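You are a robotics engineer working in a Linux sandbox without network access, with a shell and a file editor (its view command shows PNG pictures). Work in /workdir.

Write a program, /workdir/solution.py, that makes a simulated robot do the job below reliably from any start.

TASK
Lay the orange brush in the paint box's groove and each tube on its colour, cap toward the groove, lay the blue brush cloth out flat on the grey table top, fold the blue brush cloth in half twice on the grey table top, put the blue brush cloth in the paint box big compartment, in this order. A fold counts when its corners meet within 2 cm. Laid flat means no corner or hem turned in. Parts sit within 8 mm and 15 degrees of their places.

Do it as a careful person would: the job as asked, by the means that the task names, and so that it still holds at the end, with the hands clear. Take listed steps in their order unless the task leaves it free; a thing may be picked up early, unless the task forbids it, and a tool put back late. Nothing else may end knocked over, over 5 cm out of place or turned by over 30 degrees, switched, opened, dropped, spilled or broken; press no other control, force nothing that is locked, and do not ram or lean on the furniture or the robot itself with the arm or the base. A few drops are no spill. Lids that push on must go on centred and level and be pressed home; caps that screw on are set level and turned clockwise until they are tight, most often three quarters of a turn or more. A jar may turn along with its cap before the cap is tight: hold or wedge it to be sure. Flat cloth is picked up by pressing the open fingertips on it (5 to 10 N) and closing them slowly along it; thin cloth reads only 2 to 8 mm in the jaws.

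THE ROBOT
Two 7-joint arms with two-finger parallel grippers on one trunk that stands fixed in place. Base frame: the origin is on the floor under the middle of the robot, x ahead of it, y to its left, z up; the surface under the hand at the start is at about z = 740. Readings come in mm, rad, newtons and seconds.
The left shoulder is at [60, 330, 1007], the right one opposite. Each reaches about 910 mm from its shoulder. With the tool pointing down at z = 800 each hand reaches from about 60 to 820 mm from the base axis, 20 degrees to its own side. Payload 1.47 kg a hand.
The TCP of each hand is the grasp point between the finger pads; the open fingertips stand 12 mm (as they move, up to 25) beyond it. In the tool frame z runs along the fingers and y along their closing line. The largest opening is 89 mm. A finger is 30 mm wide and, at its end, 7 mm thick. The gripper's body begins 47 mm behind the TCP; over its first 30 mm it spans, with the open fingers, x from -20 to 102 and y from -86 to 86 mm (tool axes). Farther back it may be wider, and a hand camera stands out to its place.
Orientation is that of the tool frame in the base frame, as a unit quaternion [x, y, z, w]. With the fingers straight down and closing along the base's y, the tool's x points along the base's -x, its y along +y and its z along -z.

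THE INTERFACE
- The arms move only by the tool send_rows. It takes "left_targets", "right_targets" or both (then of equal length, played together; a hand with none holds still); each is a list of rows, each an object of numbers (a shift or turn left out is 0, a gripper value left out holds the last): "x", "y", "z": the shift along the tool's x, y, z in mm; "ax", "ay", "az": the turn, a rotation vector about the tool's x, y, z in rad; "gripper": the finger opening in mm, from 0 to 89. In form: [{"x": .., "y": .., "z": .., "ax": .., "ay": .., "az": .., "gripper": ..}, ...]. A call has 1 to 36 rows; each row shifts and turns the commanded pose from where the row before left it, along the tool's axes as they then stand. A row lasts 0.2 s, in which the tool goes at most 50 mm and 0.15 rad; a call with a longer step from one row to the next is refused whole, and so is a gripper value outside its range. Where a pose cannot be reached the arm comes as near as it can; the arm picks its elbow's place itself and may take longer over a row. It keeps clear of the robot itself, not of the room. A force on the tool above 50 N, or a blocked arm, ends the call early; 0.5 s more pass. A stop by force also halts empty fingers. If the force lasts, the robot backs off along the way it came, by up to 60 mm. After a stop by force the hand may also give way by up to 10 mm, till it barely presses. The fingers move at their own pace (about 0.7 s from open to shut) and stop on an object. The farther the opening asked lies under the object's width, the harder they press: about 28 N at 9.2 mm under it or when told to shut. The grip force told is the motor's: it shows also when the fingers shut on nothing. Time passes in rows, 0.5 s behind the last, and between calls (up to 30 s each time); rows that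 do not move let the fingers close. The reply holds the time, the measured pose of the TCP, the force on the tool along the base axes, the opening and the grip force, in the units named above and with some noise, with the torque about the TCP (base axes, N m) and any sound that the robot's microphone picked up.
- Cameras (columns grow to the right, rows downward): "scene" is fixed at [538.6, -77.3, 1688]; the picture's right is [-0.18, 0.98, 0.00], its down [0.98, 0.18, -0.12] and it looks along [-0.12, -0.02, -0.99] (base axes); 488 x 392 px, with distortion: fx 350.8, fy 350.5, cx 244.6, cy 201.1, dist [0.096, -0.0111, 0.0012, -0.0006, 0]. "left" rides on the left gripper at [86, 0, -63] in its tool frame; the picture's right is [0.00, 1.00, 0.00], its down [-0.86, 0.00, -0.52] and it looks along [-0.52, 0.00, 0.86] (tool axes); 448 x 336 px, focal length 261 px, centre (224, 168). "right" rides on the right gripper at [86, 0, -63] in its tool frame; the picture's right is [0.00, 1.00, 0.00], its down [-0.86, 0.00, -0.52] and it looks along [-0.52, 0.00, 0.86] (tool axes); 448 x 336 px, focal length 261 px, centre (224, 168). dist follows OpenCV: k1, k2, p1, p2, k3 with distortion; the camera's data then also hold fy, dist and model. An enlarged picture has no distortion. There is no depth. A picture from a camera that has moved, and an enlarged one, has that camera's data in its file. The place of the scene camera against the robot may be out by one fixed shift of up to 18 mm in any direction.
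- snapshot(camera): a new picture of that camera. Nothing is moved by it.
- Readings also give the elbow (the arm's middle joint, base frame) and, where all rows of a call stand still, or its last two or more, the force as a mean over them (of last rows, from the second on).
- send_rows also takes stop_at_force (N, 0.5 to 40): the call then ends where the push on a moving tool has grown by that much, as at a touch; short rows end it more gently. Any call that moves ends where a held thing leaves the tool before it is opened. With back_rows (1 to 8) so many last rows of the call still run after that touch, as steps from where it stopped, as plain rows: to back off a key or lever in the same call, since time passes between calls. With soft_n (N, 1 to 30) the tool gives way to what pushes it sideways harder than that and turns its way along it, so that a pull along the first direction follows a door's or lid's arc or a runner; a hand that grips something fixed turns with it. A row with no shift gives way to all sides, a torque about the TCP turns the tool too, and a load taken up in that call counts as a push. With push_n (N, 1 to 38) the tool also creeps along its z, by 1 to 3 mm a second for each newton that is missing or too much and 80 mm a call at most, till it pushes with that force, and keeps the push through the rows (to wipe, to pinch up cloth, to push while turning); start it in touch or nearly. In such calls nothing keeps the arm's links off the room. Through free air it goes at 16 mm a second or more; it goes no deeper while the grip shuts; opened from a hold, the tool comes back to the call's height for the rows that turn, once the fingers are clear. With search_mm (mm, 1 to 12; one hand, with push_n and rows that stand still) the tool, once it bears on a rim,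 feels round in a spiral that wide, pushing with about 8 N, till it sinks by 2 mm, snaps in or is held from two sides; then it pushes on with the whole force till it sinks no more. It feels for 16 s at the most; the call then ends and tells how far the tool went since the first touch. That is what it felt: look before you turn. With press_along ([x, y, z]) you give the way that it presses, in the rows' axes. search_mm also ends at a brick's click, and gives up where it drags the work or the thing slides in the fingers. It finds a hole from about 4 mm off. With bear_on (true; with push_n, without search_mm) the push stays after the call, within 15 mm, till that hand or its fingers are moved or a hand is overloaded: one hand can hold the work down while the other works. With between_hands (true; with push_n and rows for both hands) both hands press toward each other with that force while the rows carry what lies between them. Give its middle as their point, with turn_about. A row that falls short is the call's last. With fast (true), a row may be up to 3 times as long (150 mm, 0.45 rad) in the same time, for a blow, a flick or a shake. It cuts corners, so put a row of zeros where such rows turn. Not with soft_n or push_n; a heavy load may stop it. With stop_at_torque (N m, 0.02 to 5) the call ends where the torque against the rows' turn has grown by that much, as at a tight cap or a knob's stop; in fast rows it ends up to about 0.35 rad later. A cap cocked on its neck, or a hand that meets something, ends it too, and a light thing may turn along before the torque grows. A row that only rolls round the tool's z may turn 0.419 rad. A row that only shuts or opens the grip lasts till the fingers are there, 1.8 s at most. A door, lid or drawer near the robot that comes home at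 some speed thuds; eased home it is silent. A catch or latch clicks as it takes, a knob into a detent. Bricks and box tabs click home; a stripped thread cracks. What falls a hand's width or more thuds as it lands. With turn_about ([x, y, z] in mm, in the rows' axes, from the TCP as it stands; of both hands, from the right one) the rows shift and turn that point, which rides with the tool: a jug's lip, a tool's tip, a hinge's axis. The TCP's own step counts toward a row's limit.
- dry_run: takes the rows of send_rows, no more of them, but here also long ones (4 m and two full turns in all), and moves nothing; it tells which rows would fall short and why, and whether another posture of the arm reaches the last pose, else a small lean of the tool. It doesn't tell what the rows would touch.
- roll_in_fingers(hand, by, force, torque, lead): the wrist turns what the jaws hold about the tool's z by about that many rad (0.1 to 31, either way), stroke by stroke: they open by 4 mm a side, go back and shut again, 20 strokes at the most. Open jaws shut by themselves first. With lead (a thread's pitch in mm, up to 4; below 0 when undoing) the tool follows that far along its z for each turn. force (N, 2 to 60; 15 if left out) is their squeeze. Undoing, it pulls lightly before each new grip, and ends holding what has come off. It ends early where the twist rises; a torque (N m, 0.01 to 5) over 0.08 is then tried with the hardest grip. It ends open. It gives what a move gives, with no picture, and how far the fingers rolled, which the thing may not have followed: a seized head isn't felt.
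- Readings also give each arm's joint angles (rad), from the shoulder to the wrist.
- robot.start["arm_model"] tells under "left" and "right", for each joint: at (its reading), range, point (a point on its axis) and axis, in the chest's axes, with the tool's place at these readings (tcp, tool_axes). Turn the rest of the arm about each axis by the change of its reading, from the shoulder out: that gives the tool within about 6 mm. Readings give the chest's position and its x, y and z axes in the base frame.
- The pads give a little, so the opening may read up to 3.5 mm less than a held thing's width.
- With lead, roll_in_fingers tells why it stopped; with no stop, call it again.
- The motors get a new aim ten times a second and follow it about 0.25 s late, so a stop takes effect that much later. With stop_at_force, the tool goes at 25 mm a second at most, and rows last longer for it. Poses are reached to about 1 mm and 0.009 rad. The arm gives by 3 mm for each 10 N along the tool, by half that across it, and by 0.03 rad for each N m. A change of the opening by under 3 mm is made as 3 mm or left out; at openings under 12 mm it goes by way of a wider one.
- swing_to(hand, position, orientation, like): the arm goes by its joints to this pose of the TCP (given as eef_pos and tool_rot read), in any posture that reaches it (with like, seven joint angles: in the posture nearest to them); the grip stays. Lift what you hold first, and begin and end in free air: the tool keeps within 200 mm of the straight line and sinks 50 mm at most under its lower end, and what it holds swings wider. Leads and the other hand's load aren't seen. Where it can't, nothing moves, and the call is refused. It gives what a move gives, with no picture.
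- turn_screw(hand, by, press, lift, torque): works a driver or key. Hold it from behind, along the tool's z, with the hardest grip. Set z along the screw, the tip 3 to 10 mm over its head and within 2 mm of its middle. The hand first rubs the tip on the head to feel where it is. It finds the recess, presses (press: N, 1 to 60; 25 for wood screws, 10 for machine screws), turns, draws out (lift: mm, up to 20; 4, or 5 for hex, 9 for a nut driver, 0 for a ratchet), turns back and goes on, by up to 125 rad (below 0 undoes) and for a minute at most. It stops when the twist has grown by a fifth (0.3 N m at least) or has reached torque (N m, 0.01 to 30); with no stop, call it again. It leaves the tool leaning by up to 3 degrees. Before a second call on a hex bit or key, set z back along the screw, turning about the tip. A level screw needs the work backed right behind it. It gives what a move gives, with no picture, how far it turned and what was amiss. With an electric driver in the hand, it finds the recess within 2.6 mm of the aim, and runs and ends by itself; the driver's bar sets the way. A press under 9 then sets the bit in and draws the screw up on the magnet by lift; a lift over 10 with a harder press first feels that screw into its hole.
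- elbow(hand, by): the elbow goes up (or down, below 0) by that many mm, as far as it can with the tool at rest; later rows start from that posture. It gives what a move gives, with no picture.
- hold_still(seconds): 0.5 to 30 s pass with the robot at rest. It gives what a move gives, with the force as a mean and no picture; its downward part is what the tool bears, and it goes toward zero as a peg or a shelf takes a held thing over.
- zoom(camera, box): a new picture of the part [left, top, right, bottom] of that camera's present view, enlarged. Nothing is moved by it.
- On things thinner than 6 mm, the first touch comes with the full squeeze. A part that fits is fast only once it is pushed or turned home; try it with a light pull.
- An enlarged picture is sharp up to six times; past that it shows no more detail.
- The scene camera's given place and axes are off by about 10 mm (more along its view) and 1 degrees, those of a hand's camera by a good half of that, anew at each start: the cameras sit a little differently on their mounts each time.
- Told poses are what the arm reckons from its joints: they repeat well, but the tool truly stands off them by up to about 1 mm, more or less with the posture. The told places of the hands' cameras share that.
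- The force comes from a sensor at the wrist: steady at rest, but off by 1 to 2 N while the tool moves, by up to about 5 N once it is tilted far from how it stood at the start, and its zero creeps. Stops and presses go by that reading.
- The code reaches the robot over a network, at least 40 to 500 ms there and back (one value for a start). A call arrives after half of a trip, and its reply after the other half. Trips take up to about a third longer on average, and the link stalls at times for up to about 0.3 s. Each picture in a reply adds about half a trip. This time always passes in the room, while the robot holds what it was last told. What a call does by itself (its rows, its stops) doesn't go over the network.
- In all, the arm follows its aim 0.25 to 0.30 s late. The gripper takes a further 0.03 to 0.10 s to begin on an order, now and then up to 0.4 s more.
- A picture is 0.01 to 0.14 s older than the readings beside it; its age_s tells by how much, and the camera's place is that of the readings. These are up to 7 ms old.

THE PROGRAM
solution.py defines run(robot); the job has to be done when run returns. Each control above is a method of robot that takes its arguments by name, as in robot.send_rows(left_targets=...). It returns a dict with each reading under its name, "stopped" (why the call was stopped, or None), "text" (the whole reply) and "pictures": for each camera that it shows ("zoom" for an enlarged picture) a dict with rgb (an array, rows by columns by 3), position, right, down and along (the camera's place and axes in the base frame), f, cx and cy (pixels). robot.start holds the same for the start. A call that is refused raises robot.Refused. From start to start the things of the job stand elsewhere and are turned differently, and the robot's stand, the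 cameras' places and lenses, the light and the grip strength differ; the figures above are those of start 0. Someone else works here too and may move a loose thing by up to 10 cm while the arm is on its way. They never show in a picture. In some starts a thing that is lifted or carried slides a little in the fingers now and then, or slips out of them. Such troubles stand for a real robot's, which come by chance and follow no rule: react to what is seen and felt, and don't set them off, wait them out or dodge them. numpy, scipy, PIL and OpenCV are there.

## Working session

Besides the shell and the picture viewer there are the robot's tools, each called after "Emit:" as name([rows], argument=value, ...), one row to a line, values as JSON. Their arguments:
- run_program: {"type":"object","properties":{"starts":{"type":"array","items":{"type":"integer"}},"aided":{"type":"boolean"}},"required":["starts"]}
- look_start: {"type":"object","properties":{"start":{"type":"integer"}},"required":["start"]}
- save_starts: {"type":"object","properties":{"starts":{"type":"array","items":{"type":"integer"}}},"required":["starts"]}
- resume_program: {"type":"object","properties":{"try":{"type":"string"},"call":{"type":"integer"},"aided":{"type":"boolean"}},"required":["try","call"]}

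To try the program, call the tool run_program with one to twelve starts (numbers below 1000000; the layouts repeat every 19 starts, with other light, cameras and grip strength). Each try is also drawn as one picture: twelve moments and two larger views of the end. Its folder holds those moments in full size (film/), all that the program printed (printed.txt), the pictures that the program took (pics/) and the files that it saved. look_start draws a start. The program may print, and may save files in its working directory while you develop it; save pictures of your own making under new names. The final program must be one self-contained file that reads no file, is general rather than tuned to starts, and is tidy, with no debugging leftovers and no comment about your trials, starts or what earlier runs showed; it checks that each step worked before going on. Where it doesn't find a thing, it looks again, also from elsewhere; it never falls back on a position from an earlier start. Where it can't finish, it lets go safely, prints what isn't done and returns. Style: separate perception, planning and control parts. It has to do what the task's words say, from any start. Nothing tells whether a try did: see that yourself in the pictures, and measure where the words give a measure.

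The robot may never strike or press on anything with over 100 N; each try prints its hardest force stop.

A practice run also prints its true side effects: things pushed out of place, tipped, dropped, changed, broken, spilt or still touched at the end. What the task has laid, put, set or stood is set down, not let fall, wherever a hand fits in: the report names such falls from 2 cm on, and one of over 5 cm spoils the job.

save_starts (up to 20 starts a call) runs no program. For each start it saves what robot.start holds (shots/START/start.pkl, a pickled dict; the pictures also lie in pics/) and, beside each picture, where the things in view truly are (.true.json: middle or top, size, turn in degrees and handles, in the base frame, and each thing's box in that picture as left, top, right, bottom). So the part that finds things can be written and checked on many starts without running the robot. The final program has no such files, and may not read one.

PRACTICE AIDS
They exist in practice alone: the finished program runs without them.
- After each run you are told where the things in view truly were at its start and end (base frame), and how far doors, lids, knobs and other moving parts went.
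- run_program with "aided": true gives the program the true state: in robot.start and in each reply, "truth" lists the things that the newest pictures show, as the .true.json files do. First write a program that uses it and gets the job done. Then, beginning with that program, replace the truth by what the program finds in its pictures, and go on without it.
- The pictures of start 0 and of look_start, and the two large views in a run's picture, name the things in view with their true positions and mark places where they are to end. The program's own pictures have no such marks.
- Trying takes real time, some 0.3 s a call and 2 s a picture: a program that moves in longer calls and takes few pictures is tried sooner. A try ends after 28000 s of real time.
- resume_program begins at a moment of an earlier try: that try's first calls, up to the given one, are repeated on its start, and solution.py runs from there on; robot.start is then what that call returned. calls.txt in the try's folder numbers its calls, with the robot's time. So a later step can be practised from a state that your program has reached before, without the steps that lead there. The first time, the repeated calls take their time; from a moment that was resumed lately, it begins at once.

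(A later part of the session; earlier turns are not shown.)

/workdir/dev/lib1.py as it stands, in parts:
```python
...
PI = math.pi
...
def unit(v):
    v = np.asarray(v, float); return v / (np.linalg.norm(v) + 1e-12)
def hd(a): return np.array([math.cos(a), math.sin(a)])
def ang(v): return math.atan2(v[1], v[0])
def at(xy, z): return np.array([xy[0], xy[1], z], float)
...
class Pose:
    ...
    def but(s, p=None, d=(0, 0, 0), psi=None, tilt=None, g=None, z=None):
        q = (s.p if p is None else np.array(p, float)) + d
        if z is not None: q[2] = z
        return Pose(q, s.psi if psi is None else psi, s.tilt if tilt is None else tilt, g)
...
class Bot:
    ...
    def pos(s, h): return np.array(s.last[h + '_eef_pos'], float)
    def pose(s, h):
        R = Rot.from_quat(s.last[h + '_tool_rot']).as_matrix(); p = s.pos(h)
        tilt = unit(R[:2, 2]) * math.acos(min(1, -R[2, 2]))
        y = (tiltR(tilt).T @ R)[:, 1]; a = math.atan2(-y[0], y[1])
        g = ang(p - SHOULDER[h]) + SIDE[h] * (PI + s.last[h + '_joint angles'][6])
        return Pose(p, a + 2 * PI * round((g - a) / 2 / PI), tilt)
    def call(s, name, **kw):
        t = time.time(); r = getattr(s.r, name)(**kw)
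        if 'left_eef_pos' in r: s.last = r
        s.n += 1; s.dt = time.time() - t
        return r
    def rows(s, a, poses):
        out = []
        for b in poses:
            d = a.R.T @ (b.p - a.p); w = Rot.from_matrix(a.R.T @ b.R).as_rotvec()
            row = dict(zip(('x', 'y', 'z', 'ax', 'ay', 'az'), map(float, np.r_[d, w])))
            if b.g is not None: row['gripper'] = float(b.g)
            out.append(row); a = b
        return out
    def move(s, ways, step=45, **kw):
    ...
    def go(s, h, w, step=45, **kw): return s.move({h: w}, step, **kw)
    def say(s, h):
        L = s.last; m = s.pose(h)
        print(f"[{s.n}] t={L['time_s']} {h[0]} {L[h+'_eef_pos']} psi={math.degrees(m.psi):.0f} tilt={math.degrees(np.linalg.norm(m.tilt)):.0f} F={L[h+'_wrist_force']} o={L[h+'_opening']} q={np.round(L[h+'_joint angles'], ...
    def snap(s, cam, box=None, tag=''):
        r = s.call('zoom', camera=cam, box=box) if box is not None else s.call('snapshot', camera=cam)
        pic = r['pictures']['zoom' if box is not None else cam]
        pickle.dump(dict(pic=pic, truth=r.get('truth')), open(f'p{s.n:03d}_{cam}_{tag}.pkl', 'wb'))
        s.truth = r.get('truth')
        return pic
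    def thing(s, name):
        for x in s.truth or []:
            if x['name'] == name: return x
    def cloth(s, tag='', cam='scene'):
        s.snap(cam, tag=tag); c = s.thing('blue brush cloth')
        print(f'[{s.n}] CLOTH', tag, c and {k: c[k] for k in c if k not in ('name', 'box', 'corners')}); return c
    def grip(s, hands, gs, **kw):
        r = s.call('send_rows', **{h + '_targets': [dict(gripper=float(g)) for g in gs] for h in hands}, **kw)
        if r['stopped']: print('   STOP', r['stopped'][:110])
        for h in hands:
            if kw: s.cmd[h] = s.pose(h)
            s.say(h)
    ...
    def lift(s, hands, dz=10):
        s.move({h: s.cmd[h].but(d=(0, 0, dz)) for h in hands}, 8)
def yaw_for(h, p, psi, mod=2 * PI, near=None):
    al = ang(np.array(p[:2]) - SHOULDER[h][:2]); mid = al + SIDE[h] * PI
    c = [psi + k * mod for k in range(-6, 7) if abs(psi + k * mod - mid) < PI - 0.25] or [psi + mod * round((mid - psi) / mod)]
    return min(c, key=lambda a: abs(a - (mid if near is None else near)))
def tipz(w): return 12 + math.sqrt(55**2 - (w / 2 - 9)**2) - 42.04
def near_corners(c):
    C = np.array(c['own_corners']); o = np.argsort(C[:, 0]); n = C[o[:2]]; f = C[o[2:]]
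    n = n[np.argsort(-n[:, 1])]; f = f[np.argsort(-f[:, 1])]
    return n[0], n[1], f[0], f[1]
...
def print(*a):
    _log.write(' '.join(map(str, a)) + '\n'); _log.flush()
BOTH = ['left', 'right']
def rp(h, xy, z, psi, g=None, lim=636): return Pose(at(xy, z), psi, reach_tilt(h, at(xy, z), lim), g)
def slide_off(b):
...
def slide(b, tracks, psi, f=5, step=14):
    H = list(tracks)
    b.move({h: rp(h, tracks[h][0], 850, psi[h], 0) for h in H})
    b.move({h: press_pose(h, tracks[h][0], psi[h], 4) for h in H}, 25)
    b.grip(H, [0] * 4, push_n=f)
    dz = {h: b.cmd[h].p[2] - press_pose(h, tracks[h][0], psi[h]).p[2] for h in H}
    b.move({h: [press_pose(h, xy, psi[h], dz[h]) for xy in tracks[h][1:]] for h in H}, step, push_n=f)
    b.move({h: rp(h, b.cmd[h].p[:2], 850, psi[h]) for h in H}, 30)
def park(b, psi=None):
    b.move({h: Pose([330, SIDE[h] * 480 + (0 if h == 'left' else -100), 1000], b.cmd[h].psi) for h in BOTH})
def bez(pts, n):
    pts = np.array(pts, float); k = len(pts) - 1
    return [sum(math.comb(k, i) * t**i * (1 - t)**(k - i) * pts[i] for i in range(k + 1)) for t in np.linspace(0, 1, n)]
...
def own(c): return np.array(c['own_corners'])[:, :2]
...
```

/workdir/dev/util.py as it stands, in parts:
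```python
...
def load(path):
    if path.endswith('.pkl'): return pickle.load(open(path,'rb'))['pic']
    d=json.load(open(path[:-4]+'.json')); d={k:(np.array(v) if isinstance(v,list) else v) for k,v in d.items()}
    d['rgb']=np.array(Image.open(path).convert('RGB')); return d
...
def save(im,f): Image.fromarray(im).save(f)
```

```bash
cd /workdir; grep -B2 -A8 STOP runs/011_start5/log.txt | cut -c1-220; grep -B2 -A3 STOP runs/011_start3/log.txt | cut -c1-220; grep NOTE runs/011_start0/log.txt | cut -c1-150; grep -E "NOTE" -B1 runs/011_start0/log.txt | grep -B1 _held | cut -c1-130
```

```text
NOTE brush_over [('orange', [589.0, 180.0, 752.0], -90.0, 0), ('paint', [438.0, 180.0, 753.0], -90.0, 0)]
[28] t=58.6 l [589.3, 180.1, 798.5] psi=270 tilt=0 F=[0.0, -0.1, 0.4] o=22.9 q=[0.2, 0.5, 0.1, 1.9, -0.1, 0.8, 1.9] dt=2
   STOP stopped in row 2 (left hand): the force on the tool passed its limit at 50 N (the readings are from after the 
[29] t=59.7 l [587.9, 180.5, 783.2] psi=270 tilt=0 F=[0.0, -0.3, 0.1] o=22.9 q=[0.2, 0.5, 0.1, 1.9, -0.1, 0.7, 1.9] dt=2
[30] t=61.3 l [587.8, 180.4, 783.1] psi=270 tilt=0 F=[-0.1, -0.3, 0.0] o=3.6 q=[0.2, 0.5, 0.1, 1.9, -0.1, 0.7, 1.9] dt=2
[31] t=62.3 l [588.5, 180.1, 806.2] psi=270 tilt=0 F=[-0.3, -0.3, -0.5] o=3.6 q=[0.2, 0.5, 0.1, 1.9, -0.0, 0.8, 1.9] dt=2
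NOTE brush_held [('orange', [589.0, 180.0, 752.0], -90.0, 0), ('paint', [438.0, 180.0, 753.0], -90.0, 0)]
[33] t=64.5 l [399.3, 180.1, 806.0] psi=270 tilt=0 F=[0.2, -0.2, -0.1] o=3.6 q=[0.3, -0.0, 0.1, 2.6, 0.0, 0.6, 2.0] dt=3
NOTE brush_above [('orange', [589.0, 180.0, 752.0], -90.0, 0), ('paint', [438.0, 180.0, 753.0], -90.0, 0)]
[35] t=65.8 l [399.2, 179.6, 780.3] psi=270 tilt=0 F=[0.1, -0.5, 0.1] o=3.6 q=[0.3, 0.1, 0.1, 2.6, -0.0, 0.5, 2.0] dt=2
[36] t=67.0 l [399.1, 179.5, 780.8] psi=270 tilt=0 F=[-0.5, -0.4, 1.8] o=17.6 q=[0.3, 0.1, 0.1, 2.6, -0.0, 0.5, 2.0] dt=2
--
[63] t=102.8 l [347.6, 285.3, 807.9] psi=177 tilt=0 F=[-0.2, -0.3, -0.4] o=28.8 q=[0.3, -0.3, -0.2, 2.9, -0.1, 0.6, 0.2] dt=7
NOTE white_above [('white', [323.0, 286.0, 787.0], -3.0, 10), ('paint', [438.0, 179.0, 753.0], -90.0, 0)]
   STOP stopped in row 3 (left hand): the force on the tool passed its limit at 50 N (the readings are from after the 
[65] t=104.4 l [347.5, 285.2, 783.0] psi=177 tilt=0 F=[-0.5, -0.5, 0.2] o=28.8 q=[0.3, -0.2, -0.2, 2.9, -0.1, 0.5, 0.2] dt=3
[66] t=105.6 l [347.5, 285.1, 783.0] psi=177 tilt=0 F=[0.1, -1.0, -0.3] o=34.0 q=[0.3, -0.2, -0.2, 2.9, -0.1, 0.5, 0.2] dt=2
[67] t=106.8 l [347.3, 285.4, 820.1] psi=177 tilt=0 F=[0.2, -0.1, -0.4] o=34.0 q=[0.3, -0.3, -0.2, 2.9, -0.1, 0.6, 0.2] dt=2
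[68] t=108.4 l [335.2, 285.7, 869.7] psi=180 tilt=0 F=[0.0, -0.3, -0.1] o=88.7 q=[0.3, -0.5, -0.2, 2.8, -0.1, 0.8, 0.2] dt=2
NOTE white_done [('white', [323.0, 287.0, 754.0], -4.0, 7), ('paint', [438.0, 180.0, 753.0], -90.0, 0)]
[71] t=111.9 l [496.5, 124.7, 869.5] psi=270 tilt=0 F=[-0.1, -0.4, -0.2] o=88.7 q=[0.3, 0.2, 0.1, 2.1, -0.0, 0.8, 2.0] dt=5
NOTE blue_over [('blue', [496.0, 115.0, 754.0], 90.0, 7), ('paint', [438.0, 180.0, 753.0], -90.0, 0)]
[73] t=113.6 l [495.9, 125.1, 809.6] psi=270 tilt=0 F=[0.1, -0.2, -0.3] o=39.2 q=[0.3, 0.3, 0.1, 2.2, -0.0, 0.7, 2.0] dt=2
--
[106] t=153.4 l [443.8, 224.6, 808.0] psi=90 tilt=0 F=[0.0, -0.1, -1.0] o=29.2 q=[0.3, 0.1, -0.1, 2.5, 0.0, 0.6, -1.3] dt=3
NOTE green_held [('green', [444.0, 246.0, 786.0], -90.0, 8), ('paint', [438.0, 180.0, 753.0], -90.0, 0)]
   STOP stopped in row 4 (left hand): the held thing left the tool; the commanded pose is now the measured one
[108] t=154.8 l [417.3, 205.6, 807.7] psi=115 tilt=0 F=[0.0, -0.2, -0.1] o=18.0 q=[0.4, -0.0, -0.0, 2.6, -0.0, 0.6, -0.8] dt=2
NOTE green_above [('green', [433.0, 247.0, 756.0], -80.0, 23), ('paint', [438.0, 180.0, 753.0], -90.0, 0)]
[110] t=157.4 l [346.5, 158.7, 781.1] psi=180 tilt=0 F=[0.1, -0.1, 0.4] o=20.9 q=[0.4, -0.0, 0.1, 2.7, 0.0, 0.5, 0.5] dt=4
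[111] t=158.6 l [346.6, 158.8, 781.3] psi=180 tilt=0 F=[0.1, -0.1, -0.1] o=34.0 q=[0.4, -0.0, 0.1, 2.7, 0.0, 0.5, 0.5] dt=2
[112] t=159.6 l [346.3, 158.7, 820.6] psi=180 tilt=0 F=[-0.1, -0.2, 0.0] o=34.0 q=[0.4, -0.2, 0.1, 2.7, 0.0, 0.6, 0.5] dt=2
[113] t=160.6 l [334.1, 158.6, 869.8] psi=180 tilt=0 F=[0.0, 0.1, -0.5] o=88.7 q=[0.5, -0.4, 0.1, 2.7, 0.0, 0.8, 0.5] dt=1
NOTE green_done [('green', [433.0, 247.0, 756.0], -80.0, 23), ('paint', [438.0, 180.0, 753.0], -90.0, 0)]
[116] t=164.2 l [547.4, 123.4, 870.1] psi=270 tilt=0 F=[0.1, -0.2, 0.1] o=88.7 q=[0.3, 0.3, 0.1, 1.9, -0.0, 0.9, 2.0] dt=5
[29] t=63.8 l [590.5, 229.9, 783.1] psi=270 tilt=1 F=[-1.8, 1.0, 13.9] o=23.2 q=[0.4, 0.5, -0.2, 2.0, 0.2, 0.7, 1.7] dt=2
[30] t=66.5 l [590.0, 229.7, 782.1] psi=270 tilt=0 F=[-1.2, -0.2, 12.7] o=0.0 q=[0.4, 0.5, -0.2, 2.0, 0.2, 0.7, 1.6] dt=5
   STOP stopped in row 2 (left hand): the held thing left the tool; the commanded pose is now the measured one
[31] t=67.7 l [584.5, 229.9, 796.1] psi=270 tilt=1 F=[0.2, -0.2, 0.2] o=4.2 q=[0.4, 0.5, -0.2, 2.0, 0.1, 0.8, 1.7] dt=3
NOTE brush_held [('orange', [586.0, 230.0, 752.0], -90.0, 30), ('paint', [438.0, 230.0, 753.0], -90.0, 0)]
[33] t=70.3 l [398.8, 230.0, 805.3] psi=270 tilt=0 F=[0.3, -0.1, 0.0] o=4.2 q=[0.5, -0.1, -0.2, 2.7, -0.0, 0.6, 1.9] dt=3
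--
[48] t=93.7 l [340.5, 124.5, 807.8] psi=183 tilt=0 F=[-0.3, -0.1, -0.6] o=30.0 q=[0.8, -0.1, -0.2, 2.7, -0.0, 0.6, 0.7] dt=7
NOTE black_above [('black', [326.0, 124.0, 786.0], 3.0, 8), ('paint', [438.0, 230.0, 753.0], -90.0, 0)]
   STOP stopped in row 3 (left hand): the force on the tool passed its limit at 50 N (the readings are from after the 
[50] t=95.7 l [340.8, 124.8, 782.9] psi=183 tilt=0 F=[-0.6, -0.4, 0.5] o=30.0 q=[0.8, -0.0, -0.2, 2.7, -0.0, 0.5, 0.7] dt=3
[51] t=97.1 l [341.3, 125.5, 782.7] psi=183 tilt=0 F=[0.3, 1.7, 0.0] o=34.6 q=[0.8, -0.0, -0.2, 2.7, -0.0, 0.5, 0.7] dt=3
[52] t=98.3 l [341.1, 125.1, 820.7] psi=183 tilt=0 F=[-0.1, -0.1, -0.2] o=35.0 q=[0.8, -0.1, -0.2, 2.7, -0.0, 0.6, 0.7] dt=2
--
[63] t=115.0 l [347.2, 336.0, 808.3] psi=177 tilt=0 F=[0.0, 0.0, -0.5] o=29.3 q=[0.5, -0.3, -0.6, 2.9, -0.3, 0.6, 0.2] dt=7
NOTE white_above [('white', [326.0, 337.0, 787.0], -3.0, 7), ('paint', [438.0, 229.0, 753.0], -90.0, 0)]
   STOP stopped in row 3 (left hand): the force on the tool passed its limit at 50 N (the readings are from after the 
[65] t=117.1 l [347.0, 335.0, 782.9] psi=177 tilt=0 F=[-0.5, 0.0, 0.4] o=29.3 q=[0.5, -0.2, -0.6, 2.9, -0.3, 0.5, 0.1] dt=3
[66] t=118.5 l [347.2, 335.4, 782.8] psi=177 tilt=0 F=[-0.1, -0.3, 0.1] o=33.8 q=[0.5, -0.2, -0.6, 2.9, -0.3, 0.5, 0.1] dt=3
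[67] t=119.7 l [346.9, 335.6, 820.1] psi=177 tilt=0 F=[-0.1, -0.1, 0.0] o=33.8 q=[0.5, -0.4, -0.5, 2.9, -0.3, 0.7, 0.2] dt=2
NOTE brush_over [('orange', [589.0, 81.0, 752.0], -90.0, 0), ('paint', [438.0, 80.0, 753.0], -90.0, 0)]
NOTE brush_held [('orange', [589.0, 80.0, 752.0], -90.0, 0), ('paint', [438.0, 80.0, 753.0], -90.0, 0)]
NOTE brush_above [('orange', [589.0, 80.0, 752.0], -90.0, 0), ('paint', [438.0, 80.0, 753.0], -90.0, 0)]
NOTE brush_done [('orange', [589.0, 80.0, 752.0], -90.0, 0), ('paint', [438.0, 80.0, 753.0], -90.0, 0)]
NOTE black_over [('black', [496.0, 146.0, 754.0], -90.0, 7), ('paint', [438.0, 80.0, 753.0], -90.0, 0)]
NOTE black_held [('black', [497.0, 146.0, 786.0], -91.0, 7), ('paint', [438.0, 80.0, 753.0], -90.0, 0)]
NOTE black_above [('black', [325.0, -26.0, 786.0], 2.0, 7), ('paint', [438.0, 80.0, 753.0], -90.0, 0)]
NOTE black_done [('black', [325.0, -26.0, 754.0], 2.0, 7), ('paint', [438.0, 80.0, 753.0], -90.0, 0)]
NOTE white_over [('white', [548.0, 146.0, 754.0], -90.0, 7), ('paint', [438.0, 80.0, 753.0], -90.0, 0)]
NOTE white_held [('white', [549.0, 146.0, 786.0], -90.0, 8), ('paint', [438.0, 80.0, 753.0], -90.0, 0)]
NOTE white_above [('white', [326.0, 186.0, 785.0], -3.0, 7), ('paint', [438.0, 80.0, 753.0], -90.0, 0)]
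NOTE white_done [('white', [325.0, 188.0, 754.0], -3.0, 7), ('paint', [438.0, 81.0, 753.0], -90.0, 0)]
NOTE blue_over [('blue', [496.0, 15.0, 754.0], 90.0, 7), ('paint', [438.0, 81.0, 753.0], -90.0, 0)]
NOTE blue_held [('blue', [496.0, 15.0, 786.0], 90.0, 7), ('paint', [438.0, 81.0, 753.0], -90.0, 0)]
NOTE blue_above [('blue', [327.0, 14.0, 786.0], 0.0, 8), ('paint', [438.0, 81.0, 753.0], -90.0, 0)]
NOTE blue_done [('blue', [326.0, 14.0, 754.0], 0.0, 7), ('paint', [438.0, 81.0, 753.0], -90.0, 0)]
NOTE yellow_over [('yellow', [444.0, 15.0, 754.0], 90.0, 7), ('paint', [438.0, 81.0, 753.0], -90.0, 0)]
NOTE yellow_held [('yellow', [444.0, 15.0, 786.0], 90.0, 7), ('paint', [438.0, 81.0, 753.0], -90.0, 0)]
NOTE yellow_above [('yellow', [327.0, 145.0, 786.0], 0.0, 8), ('paint', [438.0, 81.0, 753.0], -90.0, 0)]
NOTE yellow_done [('yellow', [326.0, 144.0, 754.0], 1.0, 7), ('paint', [438.0, 81.0, 753.0], -90.0, 0)]
NOTE green_over [('green', [444.0, 146.0, 754.0], -90.0, 7), ('paint', [438.0, 81.0, 753.0], -90.0, 0)]
NOTE green_held [('green', [445.0, 146.0, 786.0], -90.0, 7), ('paint', [438.0, 81.0, 753.0], -90.0, 0)]
NOTE green_above [('green', [325.0, 58.0, 786.0], 0.0, 8), ('paint', [438.0, 81.0, 753.0], -90.0, 0)]
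NOTE green_done [('green', [324.0, 58.0, 754.0], 0.0, 7), ('paint', [438.0, 81.0, 753.0], -90.0, 0)]
NOTE red_over [('red', [548.0, 15.0, 754.0], 90.0, 7), ('paint', [438.0, 81.0, 753.0], -90.0, 0)]
NOTE red_held [('red', [548.0, 15.0, 786.0], 90.0, 7), ('paint', [438.0, 81.0, 753.0], -90.0, 0)]
NOTE red_above [('red', [327.0, 102.0, 786.0], 0.0, 7), ('paint', [438.0, 81.0, 753.0], -90.0, 0)]
NOTE red_done [('red', [326.0, 101.0, 754.0], 0.0, 7), ('paint', [438.0, 81.0, 753.0], -90.0, 0)]
[31] t=67.3 l [585.5, 80.1, 796.5] psi=270 tilt=1 F=[0.3, 0.6, -0.2] o=3.6 q=[0.3, 0.6, 0.1, 1.7, -0.1, 0.8, 2.1] dt=2
NOTE brush_held [('orange', [589.0, 80.0, 752.0], -90.0, 0), ('paint', [438.0, 80.0, 753.0], -90.0, 0)]
--
[46] t=89.6 l [497.1, 131.0, 807.8] psi=90 tilt=0 F=[0.4, 0.7, -0.4] o=30.0 q=[0.3, 0.3, 0.2, 2.2, -0.1, 0.7, -1.1] dt=4
NOTE black_held [('black', [497.0, 146.0, 786.0], -91.0, 7), ('paint', [438.0, 80.0, 753.0], -90.0, 0)]
--
[61] t=111.1 l [548.6, 124.5, 807.7] psi=90 tilt=0 F=[0.0, 0.0, -0.6] o=29.2 q=[0.3, 0.4, 0.1, 2.0, -0.0, 0.7, -1.1] dt=3
NOTE white_held [('white', [549.0, 146.0, 786.0], -90.0, 8), ('paint', [438.0, 80.0, 753.0], -90.0, 0)]
--
[76] t=132.1 l [495.9, 24.4, 807.6] psi=270 tilt=0 F=[-0.1, 0.7, -0.6] o=30.8 q=[0.5, 0.4, 0.1, 2.0, -0.1, 0.8, 2.2] dt=3
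NOTE blue_held [('blue', [496.0, 15.0, 786.0], 90.0, 7), ('paint', [438.0, 81.0, 753.0], -90.0, 0)]
--
[91] t=152.5 l [444.0, 30.4, 807.8] psi=270 tilt=0 F=[-0.1, 0.6, -0.9] o=30.4 q=[0.4, 0.3, 0.3, 2.2, -0.1, 0.7, 2.3] dt=3
NOTE yellow_held [('yellow', [444.0, 15.0, 786.0], 90.0, 7), ('paint', [438.0, 81.0, 753.0], -90.0, 0)]
--
[106] t=172.6 l [444.8, 123.7, 808.2] psi=90 tilt=0 F=[0.2, 0.3, -0.4] o=29.2 q=[0.3, 0.2, 0.2, 2.4, -0.1, 0.6, -1.0] dt=3
NOTE green_held [('green', [445.0, 146.0, 786.0], -90.0, 7), ('paint', [438.0, 81.0, 753.0], -90.0, 0)]
--
[121] t=193.1 l [547.5, 24.8, 807.8] psi=270 tilt=0 F=[-0.1, 0.1, -0.7] o=30.4 q=[0.5, 0.5, 0.1, 1.8, -0.0, 0.8, 2.2] dt=3
NOTE red_held [('red', [548.0, 15.0, 786.0], 90.0, 7), ('paint', [438.0, 81.0, 753.0], -90.0, 0)]
```

```bash
cd /workdir && ls runs/011_start5/*.pkl | head -70 | xargs -n1 basename | tr '\n' ' '; cat > /tmp/m2.py <<'E'
import sys,glob; sys.path.insert(0,'dev')
from util import *
ims=[]
fs=sorted(glob.glob('runs/011_start5/p*_left_*.pkl'))
for k in ('brush_over','brush_held','black_over','black_held','white_above','white_done','green_above','green_done','left_all'):
    f=[x for x in fs if k in x][0]; ims.append(load(f)['rgb'])
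save(np.vstack([np.hstack(ims[i:i+3]) for i in (0,3,6)]),'v/a.png')
E
python3 /tmp/m2.py
```

```text
p002_left_cal.pkl p004_left_cal.pkl p006_left_cal.pkl p008_right_cal.pkl p010_right_cal.pkl p012_scene_cal.pkl p013_scene_box.pkl p014_scene_cloth.pkl p015_scene_cloth.pkl p021_scene_slid.pkl p023_scene_parts.pkl p025_left_parts.pkl p027_left_brush_over.pkl p032_left_brush_held.pkl p034_left_brush_above.pkl p039_left_brush_done.pkl p040_scene_next.pkl p042_left_black_over.pkl p047_left_black_held.pkl p049_left_black_above.pkl p054_left_black_done.pkl p055_scene_next.pkl p057_left_white_over.pkl p062_left_white_held.pkl p064_left_white_above.pkl p069_left_white_done.pkl p070_scene_next.pkl p072_left_blue_over.pkl p077_left_blue_held.pkl p079_left_blue_above.pkl p084_left_blue_done.pkl p085_scene_next.pkl p087_left_yellow_over.pkl p092_left_yellow_held.pkl p094_left_yellow_above.pkl p099_left_yellow_done.pkl p100_scene_next.pkl p102_left_green_over.pkl p107_left_green_held.pkl p109_left_green_above.pkl p114_left_green_done.pkl p115_scene_next.pkl p117_left_red_over.pkl p122_left_red_held.pkl p124_left_red_above.pkl p129_left_red_done.pkl p131_left_all.pkl p133_scene_all.pkl 
```

View /workdir/v/a.png

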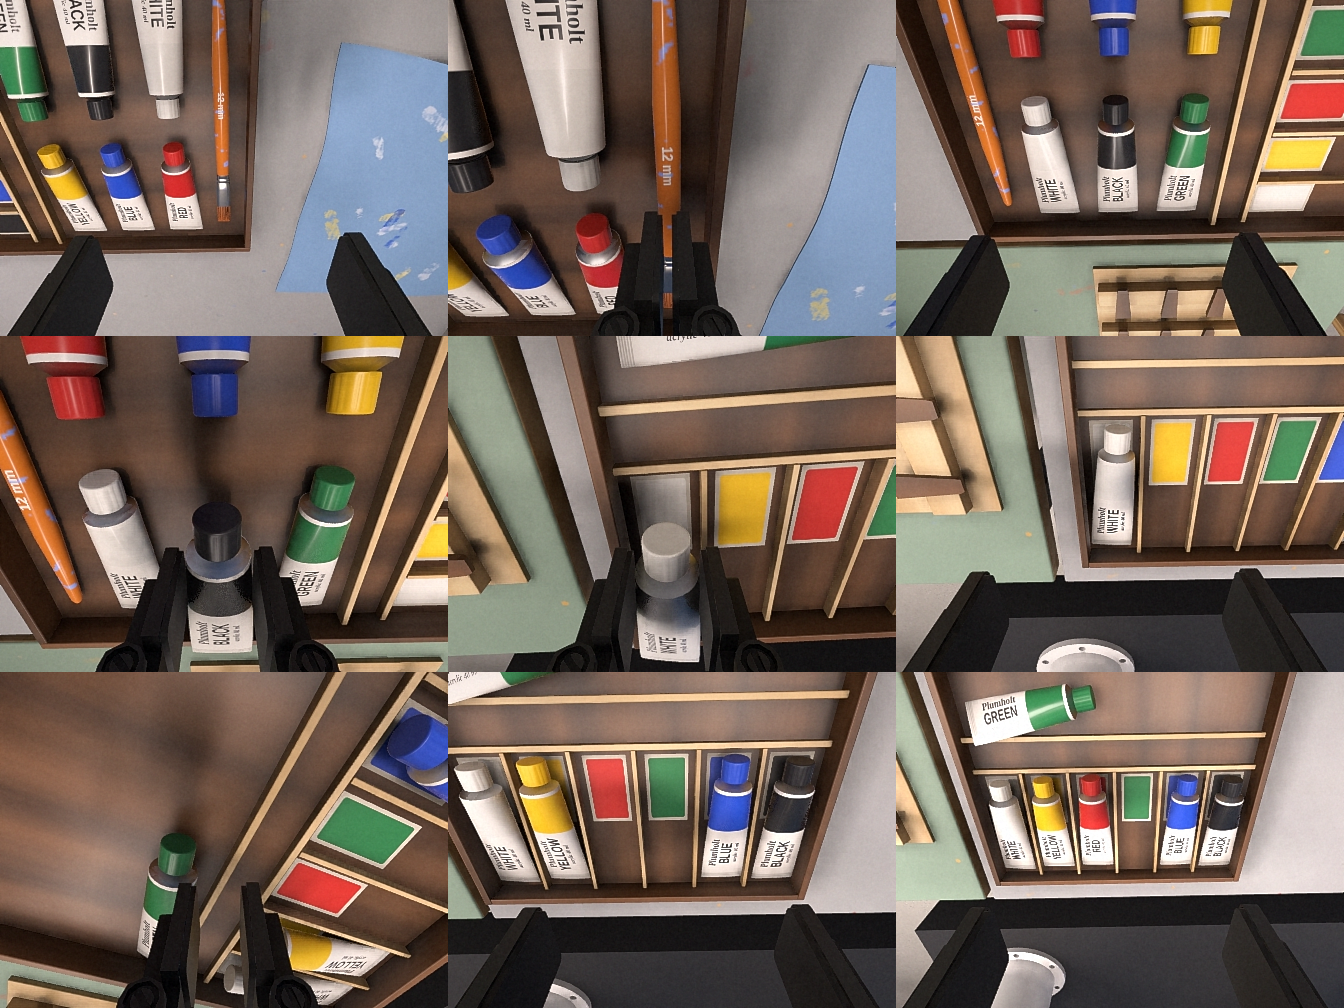

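```bash
cd /workdir && cat > dev/e9.py <<'E'
def run(robot):
    b = Bot(robot); h = 'left'; y0 = 180
    b.go(h, Pose([500, y0 - 160, 830], PI, g=0)); b.grip([h], [0, 0])
    for d in (8, 9.5, 11, 12.5, 14, 15.5, 17, 19):
        b.go(h, Pose([440, y0 - 135 - d, 793], PI)); b.go(h, Pose([440, y0 - 135 - d, 766], PI), 1.5, stop_at_force=1.5)
        p = b.pos(h); b.snap(h); print('NOTE', d, p, 'depth', round(766 - (p[2] - 24.3), 1), 'lat', round(y0 - 135 - p[1], 1), b.last['left_wrist_force'], b.thing('paint box'))
        b.go(h, b.cmd[h].but(z=795))
E
cat dev/lib1.py dev/e9.py > solution.py; sed -n 20,30p runs/011_start5/calls.txt
```

```text
20 47.5 s send_rows
21 47.5 s snapshot
22 49.5 s send_rows
23 49.6 s zoom
24 53.1 s send_rows
25 53.2 s snapshot
26 57.2 s send_rows
27 57.3 s snapshot
28 58.6 s send_rows
29 59.7 s send_rows
30 61.3 s send_rows
```

Emit:
resume_program(try="011_start5", call=25, aided=true)

```text
start 5: the program ran to its end; ended at 100 s after 34 calls; force stops 0; side effects: none; picture: runs/012_start5/film.png
truly, at the start (base frame, mm): white small tube middle [548.0, 246.0, 754.0], turned -90.0 degrees; yellow small tube middle [444.0, 114.0, 754.0], turned 90.0 degrees; red small tube middle [548.0, 114.0, 754.0], turned 90.0 degrees; green small tube middle [444.0, 246.0, 754.0], turned -90.0 degrees; blue small tube middle [496.0, 114.0, 754.0], turned 90.0 degrees; black small tube middle [496.0, 246.0, 754.0], turned -90.0 degrees; orange brush middle [589.0, 180.0, 752.0], turned -90.0 degrees; blue brush cloth middle [746.0, 185.0, 745.0], its own corners [[542.0, 306.0, 762.0], [589.0, 16.0, 757.0], [943.0, 65.0, 741.0], [894.0, 364.0, 741.0]], 100% lying open; grey table top top [572.0, -270.0, 740.0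], turned 90.0 degrees; paint box big compartment top [512.0, 180.0, 746.0], turned -90.0 degrees; canvas key middle [389.0, 419.0, 759.0], turned -180.0 degrees; paint box middle [438.0, 180.0, 753.0], turned -90.0 degrees; canvas key middle [337.0, 419.0, 759.0], turned -180.0 degrees; canvas key middle [441.0, 419.0, 759.0], turned -180.0 degrees; canvas key middle [493.0, 419.0, 759.0], turned -180.0 degrees; key rest middle [415.0, 455.0, 748.0], turned -90.0 degrees
truly, at the end (base frame, mm): white small tube middle [548.0, 246.0, 754.0], turned -90.0 degrees; yellow small tube middle [444.0, 115.0, 754.0], turned 90.0 degrees; red small tube middle [548.0, 115.0, 754.0], turned 90.0 degrees; green small tube middle [444.0, 246.0, 754.0], turned -90.0 degrees; blue small tube middle [496.0, 115.0, 754.0], turned 90.0 degrees; black small tube middle [496.0, 246.0, 754.0], turned -90.0 degrees; orange brush middle [589.0, 181.0, 752.0], turned -90.0 degrees; blue brush cloth middle [835.0, 78.0, 728.0], its own corners [[680.0, 241.0, 741.0], [655.0, -61.0, 741.0], [934.0, -66.0, 658.0], [935.0, 222.0, 648.0]], 78% lying open; grey table top top [572.0, -270.0, 740.0], turned 90.0 degrees; paint box big compartment top [512.0, 180.0, 746.0], turned -90.0 degrees; paint box middle [438.0, 180.0, 753.0], turned -90.0 degrees; folded t-shirt middle [385.0, -693.0, 771.0], turned -89.0 degrees; folded t-shirt middle [393.0, -688.0, 750.0], turned -91.0 degrees; canvas key middle [441.0, 419.0, 759.0], turned -180.0 degrees; canvas key middle [389.0, 419.0, 759.0], turned -180.0 degrees; canvas key middle [493.0, 419.0, 759.0], turned -180.0 degrees
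```

```bash
cd /workdir; grep NOTE runs/012_start5/log.txt | cut -c1-170
```

```text
NOTE 8 [440.3  34.8 782.3] depth 8.0 lat 10.2 [-0.4, 0.0, 0.6] {'name': 'paint box', 'centre': [438.0, 180.0, 753.0], 'size': [270.0, 356.0, 26.0], 'yaw': -90.0, 'tilt': 
NOTE 9.5 [440.4  35.6 782.3] depth 8.0 lat 9.4 [-0.2, -0.1, 0.3] {'name': 'paint box', 'centre': [438.0, 180.0, 753.0], 'size': [270.0, 356.0, 26.0], 'yaw': -90.0, 'tilt'
NOTE 11 [439.8  33.7 782.1] depth 8.2 lat 11.3 [0.0, -0.2, 0.2] {'name': 'paint box', 'centre': [438.0, 180.0, 753.0], 'size': [270.0, 356.0, 26.0], 'yaw': -90.0, 'tilt':
NOTE 12.5 [440.4  33.  766.5] depth 23.8 lat 12.0 [0.2, -0.2, 0.0] {'name': 'paint box', 'centre': [438.0, 180.0, 753.0], 'size': [270.0, 356.0, 26.0], 'yaw': -90.0, 'til
NOTE 14 [439.7  31.  765.2] depth 25.1 lat 14.0 [0.2, 0.1, 0.1] {'name': 'paint box', 'centre': [438.0, 180.0, 753.0], 'size': [270.0, 356.0, 26.0], 'yaw': -90.0, 'tilt':
NOTE 15.5 [439.6  29.2 766.4] depth 23.9 lat 15.8 [0.1, -0.1, 0.0] {'name': 'paint box', 'centre': [438.0, 180.0, 753.0], 'size': [270.0, 356.0, 26.0], 'yaw': -90.0, 'til
NOTE 17 [439.7  28.  765.6] depth 24.7 lat 17.0 [0.0, -0.2, -0.1] {'name': 'paint box', 'centre': [438.0, 180.0, 753.0], 'size': [270.0, 356.0, 26.0], 'yaw': -90.0, 'tilt
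NOTE 19 [440.6  26.6 766.3] depth 24.0 lat 18.4 [0.2, -0.2, 0.0] {'name': 'paint box', 'centre': [438.0, 180.0, 753.0], 'size': [270.0, 356.0, 26.0], 'yaw': -90.0, 'tilt'
```

```bash
cd /workdir && python3 - <<'E'
import pickle
print({int(pickle.load(open(f'shots/{s}/start.pkl','rb'))['left_eef_pos'][0]*10):s for s in range(19)})
E
cat > dev/lib2.py <<'E'
ORDER = ['black', 'blue', 'green', 'red', 'yellow', 'white']
def parts(b, tag):
    b.snap('left', tag=tag)
    print('PART', tag, [(t['name'].split()[0], t['centre'], t['yaw'], t['tilt']) for t in b.truth if ('tube' in t['name'] or t['name'] in ('orange brush', 'paint box')) and tag.split('_')[0] in t['name'] or t['name'] == 'paint box'])
def calib(b, y0):
    b.move({'left': Pose([367, y0, 930], PI), 'right': Pose([330, -480, 1000], b.cmd['right'].psi)})
    b.snap('left', tag='cal')
    b.go('left', Pose([357, y0 + 50, 950], 1.5 * PI)); b.snap('left', tag='cal')
    b.go('left', Pose([357, y0 - 50, 950], 0.5 * PI)); b.snap('left', tag='cal')
    b.move({'left': Pose([300, 560, 1000], 0.75 * PI), 'right': Pose([347, y0 - 40, 950], 0)}); b.snap('right', tag='cal')
    b.go('right', Pose([367, y0 - 40, 950], -PI)); b.snap('right', tag='cal')
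    b.go('right', Pose([330, -560, 1000], -PI + 0.4))
    b.snap('scene', tag='cal')
def zbox(pic, P, half):
    d = np.array(P) - pic['position']; z = d @ pic['along']; u = pic['cx'] + pic['f'] * (d @ pic['right']) / z; v = pic['cy'] + pic['f'] * (d @ pic['down']) / z
    H, W = pic['rgb'].shape[:2]; r = half * pic['f'] / z; w = r * W / H
    u = min(max(u, w), W - w); v = min(max(v, r), H - r)
    return [int(u - w), int(v - r), int(u + w), int(v + r)]
def szoom(b, P, half, tag):
    b.snap('scene', zbox(b.r.start['pictures']['scene'], P, half), tag=tag)
def do_brush(b, y0):
    h = 'left'
    for k in range(4):
        b.snap('scene', tag='next'); t = b.thing('orange brush'); c = np.array(t['centre']); a = math.radians(t['yaw'])
        if abs(c[0] - 399) < 8 and abs(c[1] - y0) < 8: return
        G = Pose(at(c, 749.5 + tipz(12)), yaw_for(h, c, a, PI, near=1.5 * PI))
        b.go(h, G.but(z=900, g=89)); parts(b, 'brush_over'); t = b.thing('orange brush'); c2 = np.array(t['centre'])
        if np.linalg.norm(c - c2) > 3: print('NOTE brush moved', c, c2); continue
        G.p[0] = min(G.p[0], 586.2)
        b.go(h, G.but(z=786, g=20)); r = b.go(h, G, 3, stop_at_force=4)
        if r['stopped']: b.go(h, G.but(z=830)); continue
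        b.grip([h], [12, 3, 3]); b.go(h, G.but(d=(0, 0, 32)), 15); parts(b, 'brush_held')
        P = Pose([399, y0, 755.5 + tipz(12)], 1.5 * PI)
        r = b.go(h, P.but(z=G.p[2] + 32), 30)
        if r['stopped']: b.go(h, b.cmd[h].but(z=900, g=89)); continue
        parts(b, 'brush_above'); b.go(h, P, 10); b.grip([h], [18, 18]); b.go(h, [P.but(z=820), P.but(z=900, g=89)], 30); parts(b, 'brush_done')
def do_tubes(b, y0):
    h = 'left'
    for k in (0, 5, 1, 4, 2, 3):
      for n in range(4):
        name = ORDER[k]; b.snap('scene', tag='next'); t = b.thing(name + ' small tube')
        if t is None:
            b.go(h, Pose([480, y0, 980], PI, g=89)); b.snap(h, tag='search'); t = b.thing(name + ' small tube')
        c = np.array(t['centre']); a = math.radians(t['yaw']); off = 16; ys = y0 + (k - 2.5) * 43.5
        if math.hypot(c[0] - 325, c[1] - ys) < 7: break
        G = Pose(at(c[:2] + hd(a) * off, c[2] - 2 + tipz(27)), yaw_for(h, c, a + PI))
        b.go(h, G.but(z=870, g=89)); parts(b, name + '_over'); c2 = np.array(b.thing(name + ' small tube')['centre'])
        if np.linalg.norm(c - c2) > 3: print('NOTE moved', name, c, c2); continue
        b.go(h, [G.but(z=815, g=39), G.but(z=800), G], 25); b.grip([h], [30, 18, 18]); r = b.go(h, G.but(d=(0, 0, 32)), 15); w = b.last['left_opening']
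        dy = {0: 5, 5: -5}.get(k, 0)
        P = Pose([325 + off, ys + dy, (759.5 if dy else 755.5) + tipz(27)], PI + dy / (53 + off))
        if not r['stopped']: r = b.go(h, P.but(z=G.p[2] + 32), 30)
        if r['stopped']: b.go(h, b.cmd[h].but(z=900, g=39)); b.grip([h], [89]); parts(b, name + '_lost'); continue
        parts(b, name + '_above'); b.go(h, P, 10); b.grip([h], [w + 4] * 2); b.go(h, [P.but(z=820), Pose([335, P.p[1], 870], PI, g=89)], 30); parts(b, name + '_done')
        c = np.array(b.thing(name + ' small tube')['centre'])
        if math.hypot(c[0] - 325, c[1] - ys) < 7: break
def lay_flat2(b, y0):
    yc = y0 - 320; c = b.cloth('before'); NL, NR, FL, FR = near_corners(c)
    u = unit(NR - NL)[:2]; v = np.array([-u[1], u[0]])
    L, R = NL[:2] + 22 * u + 20 * v, NR[:2] - 22 * u + 20 * v; m = (L + R) / 2; half = np.linalg.norm(L - R) / 2
    mid = bez([m, [m[0], yc - 10], [m[0], yc - 10], [m[0] - 60, yc]], 5) + [np.array([300, yc])]
    a0 = ang(-u); n = len(mid)
    side = [hd(a0 + (PI / 2 - a0) * k / (n - 1)) * (half + (129 - half) * k / (n - 1)) for k in range(n)]
    slide(b, {'left': [p + s for p, s in zip(mid, side)], 'right': [p - s for p, s in zip(mid, side)]}, {'left': 1.5 * PI-0.5, 'right': -0.5 * PI}, step=20)
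    return b.cloth('flat')
def pinch3(b, pts, v, bite, w, near, still=0.0, drop=0.0, f=7, layers=1, n=8):
    P = {}
    for h, e in pts.items():
        xy = e[:2] + v * (bite - w / 2)
        psi = yaw_for(h, xy, ang(v) - PI / 2, PI, near=near[h])
        P[h] = rp(h, xy, 743 + 2 * layers + tipz(w), psi, w, 644); t = v * drop / (w + 7); P[h].tilt = P[h].tilt + t; P[h].p[:2] -= t * 24
    b.move({h: rp(h, P[h].p[:2], 860, P[h].psi, w) for h in P}); b.move(P, 25)
    T = {}
    for h in P:
        gs = [w] * 5 + list(np.linspace(w, 0, n + 1)[1:]) + [0, 0]; rows = []; last = w
        for g in gs:
            ge = max(g, 3 * layers); d = P[h].R.T @ at(v * (last - ge) / 2 * still, 0); last = ge
            rows.append(dict(x=float(d[0]), y=float(d[1]), z=float(d[2]), gripper=float(g)))
        T[h + '_targets'] = rows
    r = b.call('send_rows', **T, push_n=f)
    if r['stopped']: print('   STOP', r['stopped'][:110])
    for h in P: b.cmd[h] = b.pose(h); b.say(h)
    b.lift(list(P), 15)
    print('NOTE openings', [b.last[h + '_opening'] for h in P])
    return all(b.last[h + '_opening'] > 0.5 for h in P)
def release(b, H, v, low=0.0, sweep=35, wide=45):
    def W(h, d, dz, g=None): return rp(h, b.cmd[h].p[:2] + v * d, b.cmd[h].p[2] + dz, b.cmd[h].psi, g, 644)
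    b.move({h: [W(h, 3, 0, wide * 0.31), W(h, 12, 0, wide * 0.67), W(h, 22, 1 - low, wide), W(h, 22 + sweep * 0.5, 4 - 2 * low), W(h, 22 + sweep, 25), W(h, 22 + sweep * 0.5, 90)] for h in H}, 12)
def fold3(b, H, goal, v, bite, height, zend, low=0.0, step=16, wide=45):
    def way(ends, us):
        return {h: [rp(h, S[h] + (ends[h] - v * bite - S[h]) * u, zend + k * height, b.cmd[h].psi, None, 644) for u, k in us] for h in H}
    S = {h: b.cmd[h].p[:2].copy() for h in H}
    b.move(way(goal(b.cloth('held')), ((0.12, 0.42), (0.3, 0.85), (0.5, 1), (0.75, 0.65))), step)
    [b.snap(h, tag='mid') for h in H]
    b.move(way(goal(b.cloth('mid')), ((0.9, 0.25), (1, 0))), step)
    [b.snap(h, tag='end') for h in H]
    release(b, H, v, low, wide=wide)
def rel(c):
    C = np.array(c['own_corners']); k = np.argmin(C[:, 2] + 0.001 * -C[:, 1])
    print('   dists', {f'{i}{j}': (round(float(np.linalg.norm((C[i] - C[j])[:2]))), round(float(np.linalg.norm(C[i] - C[j])))) for i in range(4) for j in range(i + 1, 4) if np.linalg.norm(C[i] - C[j]) < 100})
def corner_views(b, P, tag):
    b.move({h: rp(h, p[:2] - b.cmd[h].R[:2, 0] * 20, 850, b.cmd[h].psi, 89) for h, p in P.items()})
    for h in P: b.snap(h, [112, 60, 336, 228], tag=tag)
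E
cat > dev/e10.py <<'E'
STARTS = @@
#          f1 still, low, pat | f2 off, still | carry off, still, drop, bite, w
VAR = {0: (0, 0, 0, 80, 0, 89, 0, 0, 44, 58), 1: (1, 0, 1, 80, 1, 89, 1, 0, 44, 58), 2: (0, 1.5, 0, 65, 0, 89, 1, 5, 44, 58), 3: (1, 1.5, 0, 65, 1, 60, 1, 5, 44, 58),
       4: (0, 0, 1, 80, 1, 60, 0, 0, 44, 58), 6: (1, 0, 0, 80, 0, 89, 0, 5, 55, 70), 7: (0, 1.5, 1, 65, 1, 60, 1, 0, 55, 70), 9: (1, 1.5, 1, 65, 0, 75, 0, 0, 95, 85),
       10: (0, 0, 0, 80, 1, 75, 1, 5, 55, 70), 11: (1, 0, 1, 80, 0, 40, 1, 5, 44, 58), 12: (0, 1.5, 0, 65, 1, 75, 0.5, 3, 50, 62), 15: (1, 1.5, 0, 80, 1, 75, 0, 0, 70, 85)}
def run(robot):
    b = Bot(robot); h = 'left'
    st1, low, pat, off2, st2, offc, stc, drop, bitec, wc = var = VAR[STARTS[int(b.pos('left')[0] * 10)]]; print('NOTE', var)
    y0 = b.thing('paint box')['centre'][1]
    calib(b, y0)
    szoom(b, [438, y0, 746], 230, 'box'); szoom(b, [700, y0, 746], 280, 'cloth'); b.snap('scene', tag='cloth')
    slide_off(b)
    b.move({'left': Pose([300, 560, 1000], PI), 'right': Pose([330, -560, 1000], b.cmd['right'].psi)})
    szoom(b, [438, y0, 746], 230, 'parts')
    b.go(h, Pose([500, y0, 960], PI, g=89)); b.snap(h, tag='parts')
    do_brush(b, y0); do_tubes(b, y0)
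    b.go(h, Pose([367, y0, 930], PI)); b.snap(h, tag='all')
    b.go(h, Pose([300, 560, 1000], PI)); szoom(b, [438, y0, 746], 230, 'all')
    lay_flat2(b, y0); park(b); szoom(b, [460, y0 - 320, 741], 260, 'flat'); c = b.cloth('flat')
    C = own(c); iNL, iNR, iFL, iFR = [int(np.argmin(np.linalg.norm(C - p[:2], axis=1))) for p in near_corners(c)]
    u = unit(C[iNR] - C[iNL]); v = unit(C[iFL] + C[iFR] - C[iNL] - C[iNR]); bite = 40
    def goal(c):
        C = own(c); u2 = unit(C[iFR] - C[iFL]); half = np.linalg.norm((b.pos('left') - b.pos('right'))[:2]) / 2; m = (C[iFL] + C[iFR]) / 2
        return {'left': m - u2 * half, 'right': m + u2 * half}
    if not pinch3(b, {'left': C[iNL] + 18 * u, 'right': C[iNR] - 18 * u}, v, bite, bite + 9, {'left': 1.5 * PI, 'right': -0.5 * PI}, st1): return
    fold3(b, BOTH, goal, v, bite - 3, 110, 771, low)
    c = b.cloth('fold1'); rel(c); C = own(c)
    if pat:
        P = {'left': C[iNL] + 10 * u - 4 * v, 'right': C[iNR] - 10 * u - 4 * v}
        b.move({h: [rp(h, P[h] - v * 35, 800, b.cmd[h].psi, 0, 644), rp(h, P[h] - v * 35, 772, b.cmd[h].psi, 0, 644), rp(h, P[h], 769, b.cmd[h].psi, 0, 644)] for h in BOTH}, 15); b.grip(BOTH, [0] * 4, push_n=4); b.lift(BOTH, 20)
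        c = b.cloth('pat'); rel(c); C = own(c)
    corner_views(b, {'left': C[iFL], 'right': C[iFR]}, 'c1')
    park(b); szoom(b, [530, y0 - 320, 741], 180, 'fold1'); c = b.cloth('fold1'); C = own(c)
    iL, iR = [iNL, iFL], [iNR, iFR]
    L, R = C[iL].mean(0), C[iR].mean(0); u = unit(L - R); v = np.array([u[1], -u[0]])
    if not pinch3(b, {'right': R - v * off2}, u, 44, 56, {'right': -PI}, st2, layers=2): return
    fold3(b, ['right'], lambda c: {'right': own(c)[iL].mean(0) - v * off2}, u, 44, 90, 774, low)
    c = b.cloth('fold2'); rel(c); L = own(c).mean(0)
    corner_views(b, {'right': L}, 'c2')
    park(b); szoom(b, [530, y0 - 260, 741], 130, 'fold2'); c = b.cloth('fold2'); L = own(c).mean(0)
    if not pinch3(b, {h: L - v * offc}, -u, bitec, wc, {h: PI}, stc, drop, layers=4): return
    c = b.cloth('lifted', h); S = b.cmd[h].p[:2].copy(); E = np.array([601 - offc, y0 + 75 - min(bitec, 55)])
    b.go(h, [Pose([E[0], S[1] + 15, 812], PI), Pose([E[0], E[1] - 30, 812], PI)], 14); b.cloth('dragged', h)
    b.go(h, Pose(at(E, 784), PI), 14); release(b, [h], np.array([0, 1.]), wide=55, sweep=20)
    c = b.cloth('in', h); rel(c); corner_views(b, {h: own(c).mean(0)}, 'c3')
    park(b); szoom(b, [512, y0, 741], 150, 'in'); b.cloth('in')
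E
M=$(python3 -c "
import pickle
print({int(pickle.load(open(f'shots/{s}/start.pkl','rb'))['left_eef_pos'][0]*10):s for s in range(19)})"); echo "STARTS = $M" > dev/starts.py; sed -i '/^STARTS = @@/d' dev/e10.py; cat dev/lib1.py dev/lib2.py dev/starts.py dev/e10.py > solution.py; python3 -m pyflakes solution.py 2>/dev/null | head
```

```text
{4222: 0, 4641: 1, 4092: 2, 3847: 3, 5315: 4, 3720: 5, 4392: 6, 4027: 7, 5012: 8, 4807: 9, 5561: 10, 2923: 11, 3705: 12, 3765: 13, 3990: 14, 4620: 15, 5082: 16, 3895: 17, 4193: 18}
```

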